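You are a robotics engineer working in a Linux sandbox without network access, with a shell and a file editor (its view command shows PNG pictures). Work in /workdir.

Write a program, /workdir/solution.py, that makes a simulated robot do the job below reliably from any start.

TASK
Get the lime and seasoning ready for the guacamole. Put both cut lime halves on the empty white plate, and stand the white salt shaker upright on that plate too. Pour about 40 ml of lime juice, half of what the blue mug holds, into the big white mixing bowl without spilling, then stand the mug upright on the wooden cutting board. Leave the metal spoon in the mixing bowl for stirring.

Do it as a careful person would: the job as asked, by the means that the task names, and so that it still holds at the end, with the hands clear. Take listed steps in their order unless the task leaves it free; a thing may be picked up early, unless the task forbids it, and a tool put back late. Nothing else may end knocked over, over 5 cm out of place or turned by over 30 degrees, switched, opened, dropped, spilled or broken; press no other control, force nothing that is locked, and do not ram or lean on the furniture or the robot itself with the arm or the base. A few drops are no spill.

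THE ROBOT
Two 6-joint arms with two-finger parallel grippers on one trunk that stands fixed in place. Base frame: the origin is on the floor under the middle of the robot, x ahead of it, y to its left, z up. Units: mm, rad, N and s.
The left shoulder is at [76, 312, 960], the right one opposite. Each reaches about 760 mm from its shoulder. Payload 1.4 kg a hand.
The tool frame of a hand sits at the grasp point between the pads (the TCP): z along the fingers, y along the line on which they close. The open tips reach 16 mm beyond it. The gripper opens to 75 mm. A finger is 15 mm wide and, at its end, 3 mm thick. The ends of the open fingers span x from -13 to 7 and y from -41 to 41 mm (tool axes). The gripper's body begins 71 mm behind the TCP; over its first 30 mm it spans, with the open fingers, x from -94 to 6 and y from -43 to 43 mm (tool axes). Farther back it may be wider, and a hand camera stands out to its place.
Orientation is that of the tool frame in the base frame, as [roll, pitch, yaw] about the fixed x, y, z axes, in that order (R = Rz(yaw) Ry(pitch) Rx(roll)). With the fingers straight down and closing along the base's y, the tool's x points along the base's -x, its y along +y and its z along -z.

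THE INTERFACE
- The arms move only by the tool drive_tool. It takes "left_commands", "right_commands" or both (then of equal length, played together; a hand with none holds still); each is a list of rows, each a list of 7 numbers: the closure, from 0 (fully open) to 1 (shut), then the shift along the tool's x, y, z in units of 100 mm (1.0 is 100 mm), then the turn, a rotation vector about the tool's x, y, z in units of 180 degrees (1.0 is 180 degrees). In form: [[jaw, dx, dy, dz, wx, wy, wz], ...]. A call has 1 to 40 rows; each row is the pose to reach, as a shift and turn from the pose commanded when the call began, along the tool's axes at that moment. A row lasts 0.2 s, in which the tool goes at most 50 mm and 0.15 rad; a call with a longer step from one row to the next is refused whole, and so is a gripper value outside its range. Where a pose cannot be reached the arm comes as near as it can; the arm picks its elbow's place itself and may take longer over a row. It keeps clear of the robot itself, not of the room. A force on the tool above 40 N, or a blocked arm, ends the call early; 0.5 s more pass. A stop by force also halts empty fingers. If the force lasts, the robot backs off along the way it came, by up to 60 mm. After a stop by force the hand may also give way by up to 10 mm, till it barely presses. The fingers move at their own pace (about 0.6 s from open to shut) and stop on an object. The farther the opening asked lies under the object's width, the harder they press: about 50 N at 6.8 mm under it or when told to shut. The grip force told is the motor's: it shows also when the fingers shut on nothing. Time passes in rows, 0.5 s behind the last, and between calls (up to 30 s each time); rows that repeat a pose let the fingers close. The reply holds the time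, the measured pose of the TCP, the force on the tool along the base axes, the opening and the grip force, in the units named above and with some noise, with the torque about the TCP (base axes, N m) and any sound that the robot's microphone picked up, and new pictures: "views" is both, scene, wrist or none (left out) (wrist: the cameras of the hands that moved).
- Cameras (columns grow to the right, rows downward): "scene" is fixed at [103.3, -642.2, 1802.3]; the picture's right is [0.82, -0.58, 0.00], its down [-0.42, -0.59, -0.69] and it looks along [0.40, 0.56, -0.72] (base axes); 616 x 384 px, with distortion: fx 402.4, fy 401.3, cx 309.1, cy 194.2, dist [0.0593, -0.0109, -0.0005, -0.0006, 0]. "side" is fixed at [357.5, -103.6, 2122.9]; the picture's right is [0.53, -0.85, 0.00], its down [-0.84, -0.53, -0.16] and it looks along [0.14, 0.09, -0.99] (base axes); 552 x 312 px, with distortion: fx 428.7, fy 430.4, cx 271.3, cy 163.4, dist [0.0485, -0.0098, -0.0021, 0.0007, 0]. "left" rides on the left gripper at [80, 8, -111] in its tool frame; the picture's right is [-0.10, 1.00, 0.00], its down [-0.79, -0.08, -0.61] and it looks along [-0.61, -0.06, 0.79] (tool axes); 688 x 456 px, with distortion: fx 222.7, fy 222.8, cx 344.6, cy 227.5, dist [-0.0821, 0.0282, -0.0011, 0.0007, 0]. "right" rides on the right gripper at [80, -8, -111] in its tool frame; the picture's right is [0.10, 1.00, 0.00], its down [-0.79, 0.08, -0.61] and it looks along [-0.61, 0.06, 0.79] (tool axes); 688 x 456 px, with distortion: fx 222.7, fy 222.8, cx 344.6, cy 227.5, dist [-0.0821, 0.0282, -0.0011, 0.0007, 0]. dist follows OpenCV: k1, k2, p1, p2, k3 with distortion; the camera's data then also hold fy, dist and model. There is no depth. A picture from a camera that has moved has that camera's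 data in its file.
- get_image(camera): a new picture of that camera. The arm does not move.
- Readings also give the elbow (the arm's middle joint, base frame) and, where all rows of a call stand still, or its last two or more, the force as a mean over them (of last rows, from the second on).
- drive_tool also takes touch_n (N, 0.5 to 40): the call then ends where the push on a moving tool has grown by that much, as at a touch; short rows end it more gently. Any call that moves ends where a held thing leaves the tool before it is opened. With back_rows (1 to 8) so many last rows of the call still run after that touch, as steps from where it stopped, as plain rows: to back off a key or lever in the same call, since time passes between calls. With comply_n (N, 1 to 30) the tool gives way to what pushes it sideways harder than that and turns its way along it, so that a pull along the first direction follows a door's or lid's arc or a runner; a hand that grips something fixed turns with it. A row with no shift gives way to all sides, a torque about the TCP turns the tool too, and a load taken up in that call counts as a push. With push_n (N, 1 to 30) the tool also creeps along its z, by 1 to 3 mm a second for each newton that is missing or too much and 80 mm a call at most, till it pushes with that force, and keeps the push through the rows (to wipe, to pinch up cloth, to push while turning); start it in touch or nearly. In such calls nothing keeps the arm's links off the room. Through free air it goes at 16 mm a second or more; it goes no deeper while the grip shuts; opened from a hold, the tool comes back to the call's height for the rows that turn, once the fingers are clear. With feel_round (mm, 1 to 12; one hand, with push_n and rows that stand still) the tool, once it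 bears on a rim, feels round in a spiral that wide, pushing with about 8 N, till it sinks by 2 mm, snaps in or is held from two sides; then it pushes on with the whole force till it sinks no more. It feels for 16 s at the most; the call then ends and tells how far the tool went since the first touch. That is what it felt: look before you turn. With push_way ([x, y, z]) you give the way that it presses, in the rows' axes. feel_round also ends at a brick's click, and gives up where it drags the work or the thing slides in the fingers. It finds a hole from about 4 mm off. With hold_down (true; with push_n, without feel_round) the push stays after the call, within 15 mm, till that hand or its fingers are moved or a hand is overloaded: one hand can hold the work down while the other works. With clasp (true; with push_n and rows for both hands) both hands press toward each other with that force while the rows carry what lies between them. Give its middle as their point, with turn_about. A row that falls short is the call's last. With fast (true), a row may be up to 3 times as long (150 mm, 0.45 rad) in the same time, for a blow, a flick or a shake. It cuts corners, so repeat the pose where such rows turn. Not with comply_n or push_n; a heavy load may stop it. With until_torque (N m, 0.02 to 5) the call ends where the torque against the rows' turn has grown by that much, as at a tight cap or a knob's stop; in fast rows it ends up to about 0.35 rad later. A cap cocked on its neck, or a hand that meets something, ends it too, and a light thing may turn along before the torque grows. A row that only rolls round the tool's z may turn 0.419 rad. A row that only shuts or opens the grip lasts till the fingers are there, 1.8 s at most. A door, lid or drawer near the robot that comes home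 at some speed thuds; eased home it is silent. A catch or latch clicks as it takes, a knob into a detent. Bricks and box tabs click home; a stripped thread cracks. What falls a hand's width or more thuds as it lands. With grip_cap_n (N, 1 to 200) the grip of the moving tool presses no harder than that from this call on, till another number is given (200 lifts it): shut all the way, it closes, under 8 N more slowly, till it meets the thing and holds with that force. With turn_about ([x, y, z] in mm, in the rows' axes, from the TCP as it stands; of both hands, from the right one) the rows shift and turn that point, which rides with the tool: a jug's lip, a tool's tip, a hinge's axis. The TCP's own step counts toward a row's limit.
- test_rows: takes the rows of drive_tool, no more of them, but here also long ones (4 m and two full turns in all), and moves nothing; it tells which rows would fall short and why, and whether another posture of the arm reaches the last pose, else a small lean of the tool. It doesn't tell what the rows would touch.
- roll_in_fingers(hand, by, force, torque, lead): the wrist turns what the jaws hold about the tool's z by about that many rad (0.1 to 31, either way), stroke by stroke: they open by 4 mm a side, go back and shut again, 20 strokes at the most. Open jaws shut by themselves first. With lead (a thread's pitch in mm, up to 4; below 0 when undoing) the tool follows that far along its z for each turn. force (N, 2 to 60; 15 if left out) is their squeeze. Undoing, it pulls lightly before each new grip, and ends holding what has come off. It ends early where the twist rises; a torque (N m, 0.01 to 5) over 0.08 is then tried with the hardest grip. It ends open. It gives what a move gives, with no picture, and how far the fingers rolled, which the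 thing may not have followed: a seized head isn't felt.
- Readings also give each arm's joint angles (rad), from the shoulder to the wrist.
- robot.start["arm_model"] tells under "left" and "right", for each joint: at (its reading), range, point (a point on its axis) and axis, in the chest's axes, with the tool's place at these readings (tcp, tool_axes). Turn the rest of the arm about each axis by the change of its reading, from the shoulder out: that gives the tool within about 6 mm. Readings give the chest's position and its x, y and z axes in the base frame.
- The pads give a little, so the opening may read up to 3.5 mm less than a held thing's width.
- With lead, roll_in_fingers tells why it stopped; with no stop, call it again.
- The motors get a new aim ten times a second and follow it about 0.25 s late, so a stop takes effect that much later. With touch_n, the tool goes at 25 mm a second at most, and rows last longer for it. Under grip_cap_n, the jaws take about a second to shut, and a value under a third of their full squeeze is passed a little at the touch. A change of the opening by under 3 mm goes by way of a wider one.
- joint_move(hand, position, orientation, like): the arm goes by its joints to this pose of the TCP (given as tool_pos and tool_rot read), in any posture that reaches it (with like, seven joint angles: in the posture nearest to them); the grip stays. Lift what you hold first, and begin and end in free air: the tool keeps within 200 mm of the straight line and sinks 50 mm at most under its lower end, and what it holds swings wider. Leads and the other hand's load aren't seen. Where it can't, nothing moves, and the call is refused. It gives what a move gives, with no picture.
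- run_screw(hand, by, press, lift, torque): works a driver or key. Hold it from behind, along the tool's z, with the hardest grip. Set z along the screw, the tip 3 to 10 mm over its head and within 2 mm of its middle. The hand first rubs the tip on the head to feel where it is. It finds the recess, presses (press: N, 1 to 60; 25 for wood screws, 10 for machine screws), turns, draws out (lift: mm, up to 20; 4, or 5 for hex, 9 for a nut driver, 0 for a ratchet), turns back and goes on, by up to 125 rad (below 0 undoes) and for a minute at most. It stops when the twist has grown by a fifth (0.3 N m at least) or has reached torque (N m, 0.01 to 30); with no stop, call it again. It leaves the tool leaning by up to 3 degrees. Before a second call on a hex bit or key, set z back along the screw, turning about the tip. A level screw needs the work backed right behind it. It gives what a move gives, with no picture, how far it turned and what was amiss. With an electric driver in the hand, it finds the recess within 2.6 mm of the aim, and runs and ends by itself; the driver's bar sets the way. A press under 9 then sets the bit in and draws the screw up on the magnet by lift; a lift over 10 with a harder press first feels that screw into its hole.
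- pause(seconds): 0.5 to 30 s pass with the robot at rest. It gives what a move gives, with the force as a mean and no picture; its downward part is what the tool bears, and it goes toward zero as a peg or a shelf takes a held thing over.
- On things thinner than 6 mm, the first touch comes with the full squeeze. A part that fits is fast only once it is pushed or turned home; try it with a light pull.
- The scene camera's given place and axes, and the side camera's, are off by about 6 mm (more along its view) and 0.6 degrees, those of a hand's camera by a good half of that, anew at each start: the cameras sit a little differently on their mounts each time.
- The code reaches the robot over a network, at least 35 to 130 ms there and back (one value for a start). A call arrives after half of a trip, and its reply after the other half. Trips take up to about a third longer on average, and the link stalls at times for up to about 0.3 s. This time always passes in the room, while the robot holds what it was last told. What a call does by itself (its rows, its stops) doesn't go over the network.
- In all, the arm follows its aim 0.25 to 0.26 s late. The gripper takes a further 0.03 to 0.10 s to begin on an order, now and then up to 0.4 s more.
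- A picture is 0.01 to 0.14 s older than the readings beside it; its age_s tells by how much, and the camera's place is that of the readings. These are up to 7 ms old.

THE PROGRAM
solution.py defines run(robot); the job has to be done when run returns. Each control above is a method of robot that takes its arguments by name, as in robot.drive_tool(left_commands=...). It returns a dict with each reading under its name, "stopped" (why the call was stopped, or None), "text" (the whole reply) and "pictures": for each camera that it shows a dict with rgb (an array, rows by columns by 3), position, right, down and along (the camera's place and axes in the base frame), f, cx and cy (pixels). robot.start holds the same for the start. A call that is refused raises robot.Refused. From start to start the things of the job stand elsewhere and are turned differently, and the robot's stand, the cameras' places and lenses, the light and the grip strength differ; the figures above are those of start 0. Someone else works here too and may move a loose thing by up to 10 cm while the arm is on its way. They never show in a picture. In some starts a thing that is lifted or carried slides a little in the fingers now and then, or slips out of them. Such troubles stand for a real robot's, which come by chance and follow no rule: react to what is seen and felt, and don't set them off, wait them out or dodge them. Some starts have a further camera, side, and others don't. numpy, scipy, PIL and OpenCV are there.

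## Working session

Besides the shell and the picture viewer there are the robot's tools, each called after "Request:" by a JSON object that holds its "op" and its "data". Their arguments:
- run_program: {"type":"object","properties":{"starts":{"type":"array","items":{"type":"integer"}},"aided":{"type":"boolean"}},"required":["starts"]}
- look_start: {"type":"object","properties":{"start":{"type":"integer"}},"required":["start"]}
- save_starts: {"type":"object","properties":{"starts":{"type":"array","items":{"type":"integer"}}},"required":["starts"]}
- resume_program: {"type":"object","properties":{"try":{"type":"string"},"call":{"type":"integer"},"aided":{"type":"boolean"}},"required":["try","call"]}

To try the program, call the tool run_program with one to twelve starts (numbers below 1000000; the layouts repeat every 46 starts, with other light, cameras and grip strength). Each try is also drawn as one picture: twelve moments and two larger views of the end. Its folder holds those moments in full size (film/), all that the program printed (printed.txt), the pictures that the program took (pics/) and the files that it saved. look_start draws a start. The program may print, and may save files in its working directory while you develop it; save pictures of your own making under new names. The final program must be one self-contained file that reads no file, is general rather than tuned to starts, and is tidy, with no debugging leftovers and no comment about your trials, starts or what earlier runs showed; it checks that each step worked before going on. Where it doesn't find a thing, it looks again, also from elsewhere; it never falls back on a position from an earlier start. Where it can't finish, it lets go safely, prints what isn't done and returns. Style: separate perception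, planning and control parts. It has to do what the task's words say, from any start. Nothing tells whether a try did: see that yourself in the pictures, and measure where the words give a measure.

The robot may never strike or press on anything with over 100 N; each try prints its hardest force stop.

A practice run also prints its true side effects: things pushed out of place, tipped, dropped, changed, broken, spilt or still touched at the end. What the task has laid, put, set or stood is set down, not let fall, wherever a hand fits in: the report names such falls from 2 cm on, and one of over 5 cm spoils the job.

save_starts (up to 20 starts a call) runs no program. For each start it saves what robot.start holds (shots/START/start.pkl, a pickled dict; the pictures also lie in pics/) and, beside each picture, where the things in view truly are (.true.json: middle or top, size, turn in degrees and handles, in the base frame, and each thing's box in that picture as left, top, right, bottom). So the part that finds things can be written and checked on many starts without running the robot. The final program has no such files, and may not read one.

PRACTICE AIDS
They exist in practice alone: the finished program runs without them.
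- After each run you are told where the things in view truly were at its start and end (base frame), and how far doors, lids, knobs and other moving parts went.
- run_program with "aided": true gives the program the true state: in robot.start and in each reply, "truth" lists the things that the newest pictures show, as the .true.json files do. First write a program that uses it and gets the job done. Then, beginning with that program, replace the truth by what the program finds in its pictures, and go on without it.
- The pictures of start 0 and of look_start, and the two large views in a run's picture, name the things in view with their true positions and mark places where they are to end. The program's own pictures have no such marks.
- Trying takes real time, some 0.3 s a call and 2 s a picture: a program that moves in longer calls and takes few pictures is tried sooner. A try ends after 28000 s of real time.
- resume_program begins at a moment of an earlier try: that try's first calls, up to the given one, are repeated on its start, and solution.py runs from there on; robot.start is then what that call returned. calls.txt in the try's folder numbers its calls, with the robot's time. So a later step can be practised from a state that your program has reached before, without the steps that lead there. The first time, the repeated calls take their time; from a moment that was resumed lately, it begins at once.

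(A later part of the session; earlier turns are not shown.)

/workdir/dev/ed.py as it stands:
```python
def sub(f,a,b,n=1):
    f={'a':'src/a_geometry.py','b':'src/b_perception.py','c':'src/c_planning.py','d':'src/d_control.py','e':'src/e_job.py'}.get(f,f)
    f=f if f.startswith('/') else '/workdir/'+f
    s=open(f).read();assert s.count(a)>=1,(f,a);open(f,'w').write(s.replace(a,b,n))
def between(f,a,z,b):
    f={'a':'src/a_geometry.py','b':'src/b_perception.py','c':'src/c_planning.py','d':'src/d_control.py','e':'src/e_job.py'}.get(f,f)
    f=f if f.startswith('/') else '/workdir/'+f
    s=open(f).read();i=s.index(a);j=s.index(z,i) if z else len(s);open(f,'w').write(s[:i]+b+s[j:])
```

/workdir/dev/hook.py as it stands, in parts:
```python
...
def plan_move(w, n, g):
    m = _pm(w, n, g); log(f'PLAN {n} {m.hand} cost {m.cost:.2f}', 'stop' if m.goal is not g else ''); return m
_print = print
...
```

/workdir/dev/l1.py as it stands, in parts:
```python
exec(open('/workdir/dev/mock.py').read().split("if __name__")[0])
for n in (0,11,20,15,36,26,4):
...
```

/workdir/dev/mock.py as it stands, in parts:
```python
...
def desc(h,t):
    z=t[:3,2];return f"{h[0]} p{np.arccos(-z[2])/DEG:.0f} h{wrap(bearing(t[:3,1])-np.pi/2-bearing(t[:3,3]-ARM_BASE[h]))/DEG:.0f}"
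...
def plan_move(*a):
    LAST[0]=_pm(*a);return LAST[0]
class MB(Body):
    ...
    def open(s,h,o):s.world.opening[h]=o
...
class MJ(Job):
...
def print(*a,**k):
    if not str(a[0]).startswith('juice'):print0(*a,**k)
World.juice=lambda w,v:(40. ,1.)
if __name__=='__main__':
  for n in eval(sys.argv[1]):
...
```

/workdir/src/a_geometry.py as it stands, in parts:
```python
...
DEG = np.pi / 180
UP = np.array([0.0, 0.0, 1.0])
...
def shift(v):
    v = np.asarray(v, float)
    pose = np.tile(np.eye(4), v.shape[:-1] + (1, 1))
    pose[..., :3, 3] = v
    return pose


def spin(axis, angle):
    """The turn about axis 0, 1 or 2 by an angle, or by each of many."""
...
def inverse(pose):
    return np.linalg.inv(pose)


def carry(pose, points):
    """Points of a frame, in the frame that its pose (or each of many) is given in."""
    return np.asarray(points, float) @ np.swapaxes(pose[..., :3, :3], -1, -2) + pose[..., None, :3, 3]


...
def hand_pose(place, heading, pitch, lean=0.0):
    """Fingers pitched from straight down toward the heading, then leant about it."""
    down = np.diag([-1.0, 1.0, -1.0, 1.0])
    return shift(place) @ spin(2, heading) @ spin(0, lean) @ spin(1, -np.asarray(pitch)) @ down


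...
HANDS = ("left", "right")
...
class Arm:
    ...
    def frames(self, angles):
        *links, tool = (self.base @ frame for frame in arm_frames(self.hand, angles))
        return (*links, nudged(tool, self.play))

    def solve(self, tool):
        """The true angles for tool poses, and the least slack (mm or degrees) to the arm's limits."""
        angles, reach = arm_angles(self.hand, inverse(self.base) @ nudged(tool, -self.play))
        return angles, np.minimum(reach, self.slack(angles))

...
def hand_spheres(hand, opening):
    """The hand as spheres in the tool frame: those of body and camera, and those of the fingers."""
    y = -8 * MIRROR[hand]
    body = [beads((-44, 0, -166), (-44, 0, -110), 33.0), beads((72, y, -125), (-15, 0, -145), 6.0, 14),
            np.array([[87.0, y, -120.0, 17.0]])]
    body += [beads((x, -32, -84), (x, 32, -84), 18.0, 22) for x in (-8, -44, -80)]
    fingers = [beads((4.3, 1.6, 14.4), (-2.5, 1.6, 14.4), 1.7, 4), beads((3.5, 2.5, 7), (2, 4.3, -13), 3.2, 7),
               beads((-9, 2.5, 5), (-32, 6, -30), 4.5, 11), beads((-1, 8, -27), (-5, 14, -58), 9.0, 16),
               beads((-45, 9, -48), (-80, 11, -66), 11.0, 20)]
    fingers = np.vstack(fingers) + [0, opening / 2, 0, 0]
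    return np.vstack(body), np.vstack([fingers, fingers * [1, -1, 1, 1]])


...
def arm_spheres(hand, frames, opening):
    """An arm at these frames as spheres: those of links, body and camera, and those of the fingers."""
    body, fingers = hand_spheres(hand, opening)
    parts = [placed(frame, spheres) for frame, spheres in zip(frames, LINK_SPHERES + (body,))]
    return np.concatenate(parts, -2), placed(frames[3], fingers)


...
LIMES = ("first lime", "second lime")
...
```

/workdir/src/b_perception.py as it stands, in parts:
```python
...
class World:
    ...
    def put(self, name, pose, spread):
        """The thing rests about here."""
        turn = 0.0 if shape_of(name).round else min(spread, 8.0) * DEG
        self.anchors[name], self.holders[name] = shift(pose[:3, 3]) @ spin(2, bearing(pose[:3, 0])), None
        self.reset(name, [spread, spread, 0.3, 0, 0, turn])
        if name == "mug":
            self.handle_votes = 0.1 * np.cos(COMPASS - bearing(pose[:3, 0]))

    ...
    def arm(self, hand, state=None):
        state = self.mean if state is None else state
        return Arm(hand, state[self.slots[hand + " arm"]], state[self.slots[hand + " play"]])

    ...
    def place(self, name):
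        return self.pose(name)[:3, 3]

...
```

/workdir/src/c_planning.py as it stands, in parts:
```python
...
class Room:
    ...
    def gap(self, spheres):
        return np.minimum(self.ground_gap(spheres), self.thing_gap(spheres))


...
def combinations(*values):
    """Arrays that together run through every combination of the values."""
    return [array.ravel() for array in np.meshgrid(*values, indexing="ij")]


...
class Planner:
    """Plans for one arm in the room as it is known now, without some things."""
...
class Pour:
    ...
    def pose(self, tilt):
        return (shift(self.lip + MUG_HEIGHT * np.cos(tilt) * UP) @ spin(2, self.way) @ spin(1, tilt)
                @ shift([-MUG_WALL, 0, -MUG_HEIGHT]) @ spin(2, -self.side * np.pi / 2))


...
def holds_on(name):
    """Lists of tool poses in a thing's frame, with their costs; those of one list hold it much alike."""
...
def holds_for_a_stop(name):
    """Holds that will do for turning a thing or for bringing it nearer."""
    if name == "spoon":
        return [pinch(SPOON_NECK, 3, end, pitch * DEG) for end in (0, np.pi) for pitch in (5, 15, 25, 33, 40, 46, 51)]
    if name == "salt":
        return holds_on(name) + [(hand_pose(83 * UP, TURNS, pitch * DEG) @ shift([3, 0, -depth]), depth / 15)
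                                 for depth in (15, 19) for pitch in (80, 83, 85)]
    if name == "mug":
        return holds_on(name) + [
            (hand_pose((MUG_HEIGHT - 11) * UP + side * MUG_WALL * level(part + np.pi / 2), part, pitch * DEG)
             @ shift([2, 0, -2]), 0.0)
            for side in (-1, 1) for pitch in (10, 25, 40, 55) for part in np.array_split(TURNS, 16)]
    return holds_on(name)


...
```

Request:
{"op": "resume_program", "data": {"try": "030_start287", "call": 73, "aided": true}}

```text
start 287: the program ran to its end; ended at 136 s after 4 calls; force stops 0; side effects: none; picture: runs/036_start287/film.png
truly, at the start (base frame, mm): lime half middle [668.0, -134.0, 948.0], turned -180.0 degrees; side plate top [687.0, -404.0, 921.0], turned 166.0 degrees; lime half middle [604.0, -128.0, 948.0], turned -140.0 degrees; salt shaker middle [803.0, -161.0, 980.0], turned 6.0 degrees; mug middle [526.0, 36.0, 982.0], turned -71.0 degrees; mixing bowl middle [760.0, 40.0, 983.0], turned 180.0 degrees; cutting board top [674.0, 10.0, 935.0], turned 180.0 degrees; spoon middle [696.0, 240.0, 944.0], turned -177.0 degrees; dishwasher power button middle [462.0, 120.0, 825.0], slid to -0.0 (shut 0.0, open 2.0); red onion middle [480.0, 650.0, 948.0], turned 180.0 degrees; dishwasher start button middle [462.0, 60.0, 825.0], slid to -0.0 (shut 0.0, open 2.0); cutlery drawer middle [567.0, 615.0, 752.0], slid to 0.0 (shut 0.0, open 360.0); side plate middle [687.0, -404.0, 925.0], turned 166.0 degrees; dishwasher door middle [493.0, -128.0, 524.0], turned to -0.0 degrees (shut 0.0, open 88.0); fork middle [715.0, 405.0, 926.0], turned -3.0 degrees
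truly, at the end (base frame, mm): lime half middle [686.0, -362.0, 935.0], turned 166.0 degrees; side plate top [687.0, -404.0, 921.0], turned 166.0 degrees; lime half middle [643.0, -413.0, 935.0], turned -157.0 degrees; salt shaker middle [804.0, -158.0, 980.0], turned -1.0 degrees; mug middle [526.0, 36.0, 982.0], turned -71.0 degrees; mixing bowl middle [760.0, 40.0, 983.0], turned 180.0 degrees; cutting board top [674.0, 10.0, 935.0], turned -180.0 degrees; spoon middle [696.0, 240.0, 944.0], turned -177.0 degrees; coffee jar middle [954.0, -232.0, 1001.0], turned -92.0 degrees; lid middle [954.0, -232.0, 1080.0], turned -92.0 degrees; honey bottle middle [920.0, -22.0, 981.0], turned 55.0 degrees; cutting board middle [674.0, 11.0, 925.0], turned -179.0 degrees; lid middle [920.0, -22.0, 925.0], turned 55.0 degrees; teapot lid middle [1006.0, -98.0, 1007.0], turned -180.0 degrees; glass teapot middle [1013.0, -115.0, 972.0], turned -68.0 degrees; lid middle [980.0, -315.0, 1009.0], turned -100.0 degrees
truly, parts that move: dishwasher power button slides from 0 (shut) to 2 (open) mm: -0 at the start, -0 to -0 on the way, -0 at the end; dishwasher start button slides from 0 (shut) to 2 (open) mm: -0 at the start, -0 to -0 on the way, -0 at the end; cutlery drawer slides from 0 (shut) to 360 (open) mm: 0 at the start, 0 to 0 on the way, 0 at the end; dishwasher door turns from 0 (shut) to 88 (open) degrees: -0 at the start, -0 to -0 on the way, -0 at the end
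[[803.0, -161.0, 980.0]] [ 786.1 -160.5 1015. ]
0.0 12.1 [[811.0, -158.0, 983.0]] None
0.0
0.0 [[804.0, -158.0, 980.0]] [ 761.6 -164.2 1029.8] None
```

```bash
cd /workdir/dev && python - <<'E'
from ed import *
between('c','''        return holds_on(name) + [(hand_pose(83 * UP''','''    if name == "mug":
        return holds_on(name) + [''','''        turn, roll = combinations(np.arange(-180, 180, 5) * DEG, np.array([0, -12, 12]) * DEG)
        tops = np.outer(87 - 20 * np.abs(roll), UP)
        return holds_on(name) + [
            (hand_pose(tops, turn, pitch * DEG) @ spin(2, roll) @ shift([3, 0, -short]), (short / 11)**3 + np.abs(roll))
            for short in (8, 11, 14, 17) for pitch in (80, 82, 84, 87, 90)]
''')
sub('a','np.array([[87.0, y, -120.0, 17.0]])','np.array([[87.0, y, -120.0, 15.0]])')
E
cd ..; export OMP_NUM_THREADS=1; cat > dev/t5.py <<'E'
exec(open('/workdir/dev/mock.py').read().split("if __name__")[0])
for n in (4,11,33,38,8):
  for dx in (0,-6):
    j=MJ(n);w=j.world
    for k,o in zip(LIMES,([43,0,6],[-20,38,6])):w.put(k,shift(w.place('plate')+o),1.)
    for h in HANDS:w.mean[w.slots[h+' arm'][6]]=dx
    try:
        m=plan_move(w,'salt',onto_plate);ih=inverse(m.tool)@w.pose('salt');pl=Planner(w,m.hand);a,s=pl.arm.solve(m.tool)
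        top=carry(ih,[[0,0,84]])[0]
        print(n,dx,f'{m.cost:.2f}',desc(m.hand,m.tool),'stop' if m.goal is not onto_plate else '','axis at',top,'slack',round(s,1),'q',a/DEG,'gap',round(pl.room.gap(arm_spheres(m.hand,pl.arm.frames(a),72)[0]),1))
    except Trouble as e:print(n,dx,e)
E
python dev/t5.py
```

```text
4 0 6.30 r p87 h2 stop axis at [-4.2 -0.2 16.9] slack 1.0 q [ 24.5  74.1  20.8  -1.9  89.5 -12. ] gap 5.2
4 -6 8.43 r p90 h1 stop axis at [-4.2 -0.2 17. ] slack 0.7 q [ 24.2  76.1  19.9  -5.9  89.2 -12. ] gap 1.4
11 0 3.24 r p80 h7 stop axis at [-4.1 -0.2 10.8] slack 1.3 q [ 10.2  70.1  22.    8.   85.2 -12.8] gap 5.5
11 -6 4.57 r p82 h6 stop axis at [-4.2 -0.2 10.8] slack 0.5 q [ 10.   72.6  18.9   6.5  85.1 -12.7] gap 0.5
33 0 2.03 r p80 h0 stop axis at [-0.   0.   8.5] slack 3.9 q [ 9.6 66.6 27.8  5.5 89.6 -0.1] gap 5.6
33 -6 3.02 r p80 h8 stop axis at [-4.1 -0.2 10.8] slack 2.4 q [  8.9  68.6  24.9   6.5  84.  -13.1] gap 5.5
38 0 2.01 r p76 h12  axis at [-3.  0. 10.] slack 3.7 q [ 7.9 65.1 27.5 11.8 75.8 -3.6] gap 13.1
38 -6 1.96 r p80 h16 stop axis at [-4.1 -0.2  7.8] slack 8.5 q [  7.8  63.7  34.6   2.2  73.1 -15.1] gap 5.0
8 0 0.99 r p76 h0  axis at [-3. -0. 10.] slack 14.1 q [ 7.4 58.4 40.7  5.  89.9 -0. ] gap 13.1
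8 -6 1.20 r p76 h0  axis at [-3. -0. 10.] slack 8.5 q [ 7.3 61.5 34.6  7.9 89.8 -0. ] gap 13.1
```

```bash
cd /workdir && wc -l src/*.py && awk 'length>120' src/*.py | head; cat dev/build.sh; ls runs | tail -5
```

```text
  356 src/a_geometry.py
  577 src/b_perception.py
  463 src/c_planning.py
  159 src/d_control.py
  407 src/e_job.py
 1962 total
#!/bin/bash
# build.sh [dev files appended]
cd /workdir; cat src/*.py "$@" > solution.py
032_start281
033_start276
034_start279
035_start276
036_start287
```

```bash
cd /workdir && cat src/a*.py
```

```text
"""Lime halves and salt onto the plate, half the mug's juice and the spoon into the bowl.

Parts: geometry, perception, planning, control, the job. Units are mm, rad and N.
Poses are 4 x 4 matrices in the base frame. A thing's frame sits in the middle of its foot.
"""
import contextlib
import copy
import itertools
import re
from dataclasses import dataclass
from functools import partial

import cv2
import numpy as np
from scipy.spatial import ConvexHull
from scipy.spatial.distance import cdist
from scipy.spatial.transform import Rotation

# ======================================================================================
# GEOMETRY: poses, the arms' kinematics and the shapes of the hand and of the things
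# ======================================================================================

DEG = np.pi / 180
UP = np.array([0.0, 0.0, 1.0])


class Trouble(Exception):
    """A step didn't work; the message says what was seen."""


def unit(v):
    v = np.asarray(v, float)
    return v / np.maximum(np.linalg.norm(v, axis=-1, keepdims=True), 1e-12)


def wrap(angle):
    return (angle + np.pi) % (2 * np.pi) - np.pi


def bearing(v):
    return np.arctan2(v[..., 1], v[..., 0])


def level(angle):
    """The level unit vector with this bearing."""
    angle = np.asarray(angle, float)
    return np.stack([np.cos(angle), np.sin(angle), 0 * angle], -1)


def shift(v):
    v = np.asarray(v, float)
    pose = np.tile(np.eye(4), v.shape[:-1] + (1, 1))
    pose[..., :3, 3] = v
    return pose


def spin(axis, angle):
    """The turn about axis 0, 1 or 2 by an angle, or by each of many."""
    angle = np.asarray(angle, float)
    i, j = (axis + 1) % 3, (axis + 2) % 3
    pose = np.tile(np.eye(4), angle.shape + (1, 1))
    pose[..., i, i] = pose[..., j, j] = np.cos(angle)
    pose[..., j, i] = np.sin(angle)
    pose[..., i, j] = -np.sin(angle)
    return pose


def nudged(pose, twist):
    """The pose shifted by twist[:3] and turned about its own origin by twist[3:]."""
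    out = pose.copy()
    out[..., :3, :3] = cv2.Rodrigues(np.array(twist[3:], float))[0] @ pose[..., :3, :3]
    out[..., :3, 3] += twist[:3]
    return out


def twist_between(a, b):
    """The twist that nudges pose a into pose b."""
    turn = Rotation.from_matrix(b[:3, :3] @ a[:3, :3].T).as_rotvec()
    return np.r_[b[:3, 3] - a[:3, 3], turn]


def mismatch(a, b):
    """How far apart two poses are, in mm; a turn counts by the way of a point that is 150 mm off."""
    return np.linalg.norm(twist_between(a, b) * np.repeat([1, 150], 3))


def inverse(pose):
    return np.linalg.inv(pose)


def carry(pose, points):
    """Points of a frame, in the frame that its pose (or each of many) is given in."""
    return np.asarray(points, float) @ np.swapaxes(pose[..., :3, :3], -1, -2) + pose[..., None, :3, 3]


def tilt_of(pose):
    return np.arccos(np.clip(pose[..., 2, 2], -1, 1))


def hand_pose(place, heading, pitch, lean=0.0):
    """Fingers pitched from straight down toward the heading, then leant about it."""
    down = np.diag([-1.0, 1.0, -1.0, 1.0])
    return shift(place) @ spin(2, heading) @ spin(0, lean) @ spin(1, -np.asarray(pitch)) @ down


# ---- the arms ------------------------------------------------------------------------

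HANDS = ("left", "right")
MIRROR = {"left": -1.0, "right": 1.0}
ARM_BASE = {"left": np.array([60.0, 300.0, 960.0]), "right": np.array([60.0, -300.0, 960.0])}
SHOULDER, UPPER_ARM, WRIST = 20.0, 264.0, 74.0
FOREARM = np.array([245.0, 0.0, 60.0])
FLANGE_TO_TOOL = np.array([[0, 0, 1, 166.3], [0, 1, 0, 0], [-1, 0, 0, -44.0], [0, 0, 0, 1]])
JOINT_LOW = np.array([-2.583, -1.536, 0.035, -1.536, 0.035, -2.059])
JOINT_HIGH = np.array([3.019, 2.059, 3.054, 1.536, 3.107, 2.059])
STIFFNESS = np.array([80, 80, 80, 10, 10, 10]) * 1e3
FULL_OPENING = 75.0


def arm_frames(hand, q):
    """Frames of upper arm, forearm, wrist and tool at the joint angles q[..., 6]."""
    q, side = np.asarray(q, float), MIRROR[hand]
    upper = shift(ARM_BASE[hand]) @ spin(2, side * q[..., 0]) @ shift([SHOULDER, 0, 0]) @ spin(1, q[..., 1])
    fore = upper @ shift([0, 0, UPPER_ARM]) @ spin(1, q[..., 2] - np.pi / 2)
    wrist = fore @ shift(FOREARM) @ spin(1, q[..., 3])
    flange = wrist @ shift([WRIST, 0, 0]) @ spin(2, side * (np.pi / 2 - q[..., 4])) @ spin(0, side * q[..., 5])
    return upper, fore, wrist, flange @ FLANGE_TO_TOOL


def arm_angles(hand, tool):
    """Joint angles for a tool pose (or many), and the mm of reach that are left over."""
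    side = MIRROR[hand]
    flange = tool @ inverse(FLANGE_TO_TOOL)
    centre, along, top = flange[..., :3, 3] - ARM_BASE[hand], flange[..., :3, 0], flange[..., :3, 2]
    heading = bearing(centre)
    ahead, across = level(heading), level(heading + np.pi / 2)
    rise = np.arctan2(along[..., 2], np.sum(along * ahead, -1))
    out = np.sum(centre * ahead, -1) - SHOULDER - WRIST * np.cos(rise)
    high = centre[..., 2] - WRIST * np.sin(rise)
    span, fore, crook = np.hypot(out, high), np.linalg.norm(FOREARM), np.arctan2(FOREARM[2], FOREARM[0])
    bend = np.arccos(np.clip((span**2 - UPPER_ARM**2 - fore**2) / (2 * UPPER_ARM * fore), -1, 1))
    lift = np.arctan2(high, out) + np.arctan2(fore * np.sin(bend), UPPER_ARM + fore * np.cos(bend))
    axis = UP * np.cos(rise)[..., None] - ahead * np.sin(rise)[..., None]
    swing = np.arcsin(np.clip(np.sum(along * across, -1), -1, 1))
    roll = np.arctan2(np.sum(top * np.cross(along, axis), -1), np.sum(top * axis, -1))
    q = [side * heading, np.pi / 2 - lift, bend + crook, lift - bend - crook - rise,
         np.pi / 2 - side * swing, side * roll]
    return np.stack(q, -1), UPPER_ARM + fore - span


def arm_give(hand, q, centre):
    """How far the joints give way for each newton of weight at this point of the tool frame."""
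    heights = carry(arm_frames(hand, q[..., None, :] + 1e-4 * np.eye(7, 6))[3], [centre])[..., 0, 2]
    return (heights[..., :6] - heights[..., 6:]) / 1e-4 / STIFFNESS


class Arm:
    """An arm as it truly stands: with its joints' offsets, its base's error and some play."""

    def __init__(self, hand, errors, play):
        self.hand, self.offsets, self.play = hand, errors[:6], play
        self.base = nudged(shift(ARM_BASE[hand]), errors[6:]) @ shift(-ARM_BASE[hand])

    def true_angles(self, read_pose):
        return arm_angles(self.hand, read_pose)[0] + self.offsets

    def true_pose(self, read_pose):
        return self.frames(self.true_angles(read_pose))[3]

    def read_pose(self, angles):
        """The pose that the robot would read at true angles, kept within the joints' ranges."""
        return arm_frames(self.hand, np.clip(angles - self.offsets, JOINT_LOW + 0.01, JOINT_HIGH - 0.01))[3]

    def frames(self, angles):
        *links, tool = (self.base @ frame for frame in arm_frames(self.hand, angles))
        return (*links, nudged(tool, self.play))

    def solve(self, tool):
        """The true angles for tool poses, and the least slack (mm or degrees) to the arm's limits."""
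        angles, reach = arm_angles(self.hand, inverse(self.base) @ nudged(tool, -self.play))
        return angles, np.minimum(reach, self.slack(angles))

    def slack(self, angles):
        low, high = JOINT_LOW + np.maximum(self.offsets, 0), JOINT_HIGH + np.minimum(self.offsets, 0)
        return np.minimum(angles - low, high - angles).min(-1) / DEG


def beads(start, end, radius, gap=None):
    """Spheres (x, y, z, radius) along a line."""
    count = int(np.ceil(np.linalg.norm(np.subtract(end, start)) / (gap or radius))) + 1
    return np.c_[np.linspace(start, end, count), np.full(count, radius)]


def ring(radius, height, bead, count):
    return np.c_[radius * level(np.arange(count) * 2 * np.pi / count) + height * UP, np.full(count, bead)]


LINK_SPHERES = (
    beads((0, 0, 152), (0, 0, UPPER_ARM), 45.0, 56),
    beads((0, 0, 50), FOREARM, 42.0, 50),
    np.array([[40, 0, 0, 42], [WRIST, 0, 0, 38], [WRIST, 0, 50, 38], [35, 0, 50, 36.0]]),
)


def hand_spheres(hand, opening):
    """The hand as spheres in the tool frame: those of body and camera, and those of the fingers."""
    y = -8 * MIRROR[hand]
    body = [beads((-44, 0, -166), (-44, 0, -110), 33.0), beads((72, y, -125), (-15, 0, -145), 6.0, 14),
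            np.array([[87.0, y, -120.0, 15.0]])]
    body += [beads((x, -32, -84), (x, 32, -84), 18.0, 22) for x in (-8, -44, -80)]
    fingers = [beads((4.3, 1.6, 14.4), (-2.5, 1.6, 14.4), 1.7, 4), beads((3.5, 2.5, 7), (2, 4.3, -13), 3.2, 7),
               beads((-9, 2.5, 5), (-32, 6, -30), 4.5, 11), beads((-1, 8, -27), (-5, 14, -58), 9.0, 16),
               beads((-45, 9, -48), (-80, 11, -66), 11.0, 20)]
    fingers = np.vstack(fingers) + [0, opening / 2, 0, 0]
    return np.vstack(body), np.vstack([fingers, fingers * [1, -1, 1, 1]])


def placed(pose, spheres):
    """Spheres of a frame, carried to its pose (or each of many)."""
    centres = carry(pose, spheres[:, :3])
    return np.concatenate([centres, np.broadcast_to(spheres[:, 3:], centres.shape[:-1] + (1,))], -1)


def arm_spheres(hand, frames, opening):
    """An arm at these frames as spheres: those of links, body and camera, and those of the fingers."""
    body, fingers = hand_spheres(hand, opening)
    parts = [placed(frame, spheres) for frame, spheres in zip(frames, LINK_SPHERES + (body,))]
    return np.concatenate(parts, -2), placed(frames[3], fingers)


class Solid:
    """A convex body that tells its outline as seen from an eye."""

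    def __init__(self, points):
        hull = ConvexHull(points)
        face, k = np.nonzero(hull.neighbors > np.arange(len(hull.neighbors))[:, None])
        self.planes = hull.equations
        self.edge_faces = np.c_[face, hull.neighbors[face, k]]
        self.edges = hull.points[np.c_[hull.simplices[face, (k + 1) % 3], hull.simplices[face, (k + 2) % 3]]]
        self.middle = hull.points[hull.vertices].mean(0)
        self.corners = hull.points[hull.vertices]

    def outline(self, eye, gap):
        """Outline points in their order, gap rad apart as seen, and their outward normals."""
        front = self.planes[:, :3] @ eye + self.planes[:, 3] > 0
        edges = self.edges[front[self.edge_faces[:, 0]] != front[self.edge_faces[:, 1]]]
        if not len(edges):
            return np.zeros((0, 3)), np.zeros((0, 3))
        cuts = np.ceil(np.linalg.norm(edges[:, 1] - edges[:, 0], axis=1) / 2).astype(int)
        edge = np.repeat(np.arange(len(edges)), cuts)
        step = (edges[edge, 1] - edges[edge, 0]) / cuts[edge, None]
        points = edges[edge, 0] + step * (np.arange(len(edge)) - (np.cumsum(cuts) - cuts)[edge] + 0.5)[:, None]
        rays = points - eye
        normals = np.cross(rays, step)
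        seen_length = np.linalg.norm(normals, axis=1) / np.sum(rays**2, 1)
        normals = unit(normals * np.sign(np.sum((points - self.middle) * normals, 1))[:, None])
        sight = unit(self.middle - eye)
        across = unit(np.cross(sight, [0.3, 0.5, 0.8]))
        order = np.argsort(np.arctan2(rays @ across, rays @ np.cross(sight, across)))
        way = np.cumsum(seen_length[order])
        keep = order[np.unique(np.searchsorted(way, np.arange(min(gap, way[-1]) / 2, way[-1], gap)))]
        return points[keep], normals[keep]


def lathe(profile):
    return Solid(np.vstack([ring(radius, height, 0, 40)[:, :3] for radius, height in profile]))


def block(*spans):
    return Solid(np.array(list(itertools.product(*spans)), float))


FINGER = np.array([(6, 0, 16), (6, 3, 16), (-4, 0, 16), (-4, 3, 16), (-50, 0, -48), (-50, 20, -48),
                   (6, 0, -71), (6, 28, -57), (-90, 0, -71), (-90, 22, -71)], float)
FINGER_SOLIDS = {side: Solid(FINGER * [1, side, 1]) for side in (-1, 1)}
PALM_SOLIDS = (block((-94, 8), (-50, 50), (-101, -63)), block((-78, -10), (-32, 32), (-200, -101)))
FINGER_EDGES = (((6, 3.1, 16), (6, 8.6, -13)), ((6, 8.6, -13), (6, 25, -52)), ((-3.6, 0, 16), (-36.6, 0, -30)))

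# ---- the things ----------------------------------------------------------------------

COUNTER_TOP, BOARD_THICKNESS, PLATE_FLOOR = 915.0, 20.0, 6.0
BOARD_TOP = COUNTER_TOP + BOARD_THICKNESS
BOARD_HALF = np.array([188.5, 257.5])
MUG_HEIGHT, MUG_WALL, MUG_FLOOR, MUG_FOOT = 95.0, 37.0, 5.0, 35.0
BOWL_HEIGHT, BOWL_RADIUS, BOWL_FLOOR = 96.0, 109.0, 6.0


@dataclass
class Shape:
    colour: str  # the colour map in which it stands out
    solids: tuple  # its convex parts, for outlines; the first one is the easiest to find
    walls: tuple = ()  # (r0, z0, r1, z1, half thickness), turned about its z, for clearance
    knobs: np.ndarray = None  # spheres for the parts that aren't round
    spheres: np.ndarray = None  # all of it as spheres, for carrying
    round: bool = True  # whether it looks the same from all sides
    weight: float = 0.0
    centre: tuple = (0, 0, 0)  # of its weight


def slab(side_view, half_width):
    """A flat part, given by (x, z) points, that is as wide as given at each of them."""
    halves = np.broadcast_to(half_width, len(side_view))
    return Solid(np.array([(x, s * w, z) for (x, z), w in zip(side_view, halves) for s in (-1, 1)], float))


HANDLE_LINE = [(42, 78), (52, 82), (63, 78), (70, 68), (72.5, 55), (70, 43), (62, 31), (52, 22), (42, 18)]
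HANDLE_RIDGE = [(34, 80), (44, 84), (53, 86), (64, 82), (72, 73), (77, 58), (75, 44), (67, 30), (55, 19), (34, 12)]
MUG_HANDLE = np.array([(x, 0, z, 6.5) for x, z in HANDLE_LINE])
MUG_EAR = slab(HANDLE_LINE + HANDLE_RIDGE, [7] * len(HANDLE_LINE) + [2] * len(HANDLE_RIDGE))
SPOON_END = -157.0
SPOON_HEAD = Solid(np.vstack([ring(1, 0, 0, 24)[:, :3] * [rx, ry, 0] + z * UP
                              for rx, ry, z in ((8, 5, 0), (22, 14, 5), (31, 19.5, 12))]))
SPOON_STEM = slab([(SPOON_END, 0.5), (SPOON_END, 3), (-145, 1.5), (-145, 4), (-120, 4), (-120, 6.5),
                   (-45, 14), (-45, 17)], [2.5, 2.5, 5.5, 5.5, 5.7, 5.7, 2.7, 2.7])
SPOON_SPHERES = np.vstack([beads((-154, 0, 3), (-45, 0, 15), 3.0, 8), [(-35, 0, 13, 3), (0, 0, 8, 8)],
                           beads((-18, 9, 10), (20, 9, 10), 6.0, 10), beads((-18, -9, 10), (20, -9, 10), 6.0, 10),
                           [(25, 0, 10, 5)]])
SHAPES = {
    "board": Shape("wood", (block(BOARD_HALF[0] * np.array([-1, 1]), BOARD_HALF[1] * np.array([-1, 1]),
                                  (0, BOARD_THICKNESS)),), round=False),
    "bowl": Shape("white", (lathe([(55, 0), (74, 4.5), (83.6, 19.3), (95, 38), (100.5, 48.4), (104.6, 63.8),
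                                   (109.1, 95.5), (107.9, 96.5)]),),
                  walls=((0, 3, 68, 3, 3), (68, 4, 92, 38, 4), (92, 38, 102, 64, 4), (102, 64, 107, 93, 3))),
    "plate": Shape("white", (lathe([(52.5, 0), (99.2, 19.5), (97.4, 21.1)]),),
                   walls=((62, 4.5, 98, 18, 3),)),
    "mug": Shape("blue", (lathe([(34.6, 0), (37.5, 3.3), (39.2, 93.9), (38, 95.8)]), MUG_EAR),
                 walls=((0, 3, 35, 3, 3), (35.5, 3, 37, 93, 2.2)), knobs=MUG_HANDLE, round=False,
                 spheres=np.vstack([ring(32, 6, 6, 16), ring(27, 35, 12, 10), ring(27, 62, 12, 10),
                                    ring(34, 90, 5, 18), MUG_HANDLE]), weight=3.5, centre=(2, 0, 40)),
    "salt": Shape("white", (lathe([(16, 0), (19.9, 2.1), (20.2, 84.3), (15.2, 90), (10, 90.4)]),),
                  walls=((0, 20, 0, 71, 20), (16, 4, 16, 86, 4)),
                  spheres=np.vstack([beads((0, 0, 20), (0, 0, 71), 20.0), ring(16, 4, 4, 8)]),
                  weight=1.2, centre=(0, 0, 45)),
    "lime": Shape("green", (lathe([(7.4, 0), (15.9, 5.6), (21.3, 12.1), (23.5, 22.2), (24.5, 27.6)]),),
                  walls=((0, 14, 10, 14, 13), (0, 24, 22, 24, 3.5)),
                  spheres=np.vstack([[(0, 0, 14, 14)], ring(18, 20, 7, 10)]), weight=0.3, centre=(0, 0, 17)),
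    "spoon": Shape("metal", (SPOON_HEAD, SPOON_STEM), knobs=SPOON_SPHERES, spheres=SPOON_SPHERES, round=False,
                   weight=0.3, centre=(-50, 0, 10)),
}
FOOTPRINT = {"bowl": 75.0, "mug": 39.0, "salt": 20.0, "lime": 24.0, "spoon": 15.0}
LIMES = ("first lime", "second lime")
THINGS = ("board", "bowl", "mug", "plate", *LIMES, "salt", "spoon")


def within_mug(points):
    """Whether points, given in the mug's frame, are in its hollow."""
    height = points[..., 2]
    return (np.hypot(points[..., 0], points[..., 1]) < 34 + height / 63) & (height > MUG_FLOOR) & (height < MUG_HEIGHT)


def kind_of(name):
    return name.split()[-1]


def shape_of(name):
    return SHAPES[kind_of(name)]
```

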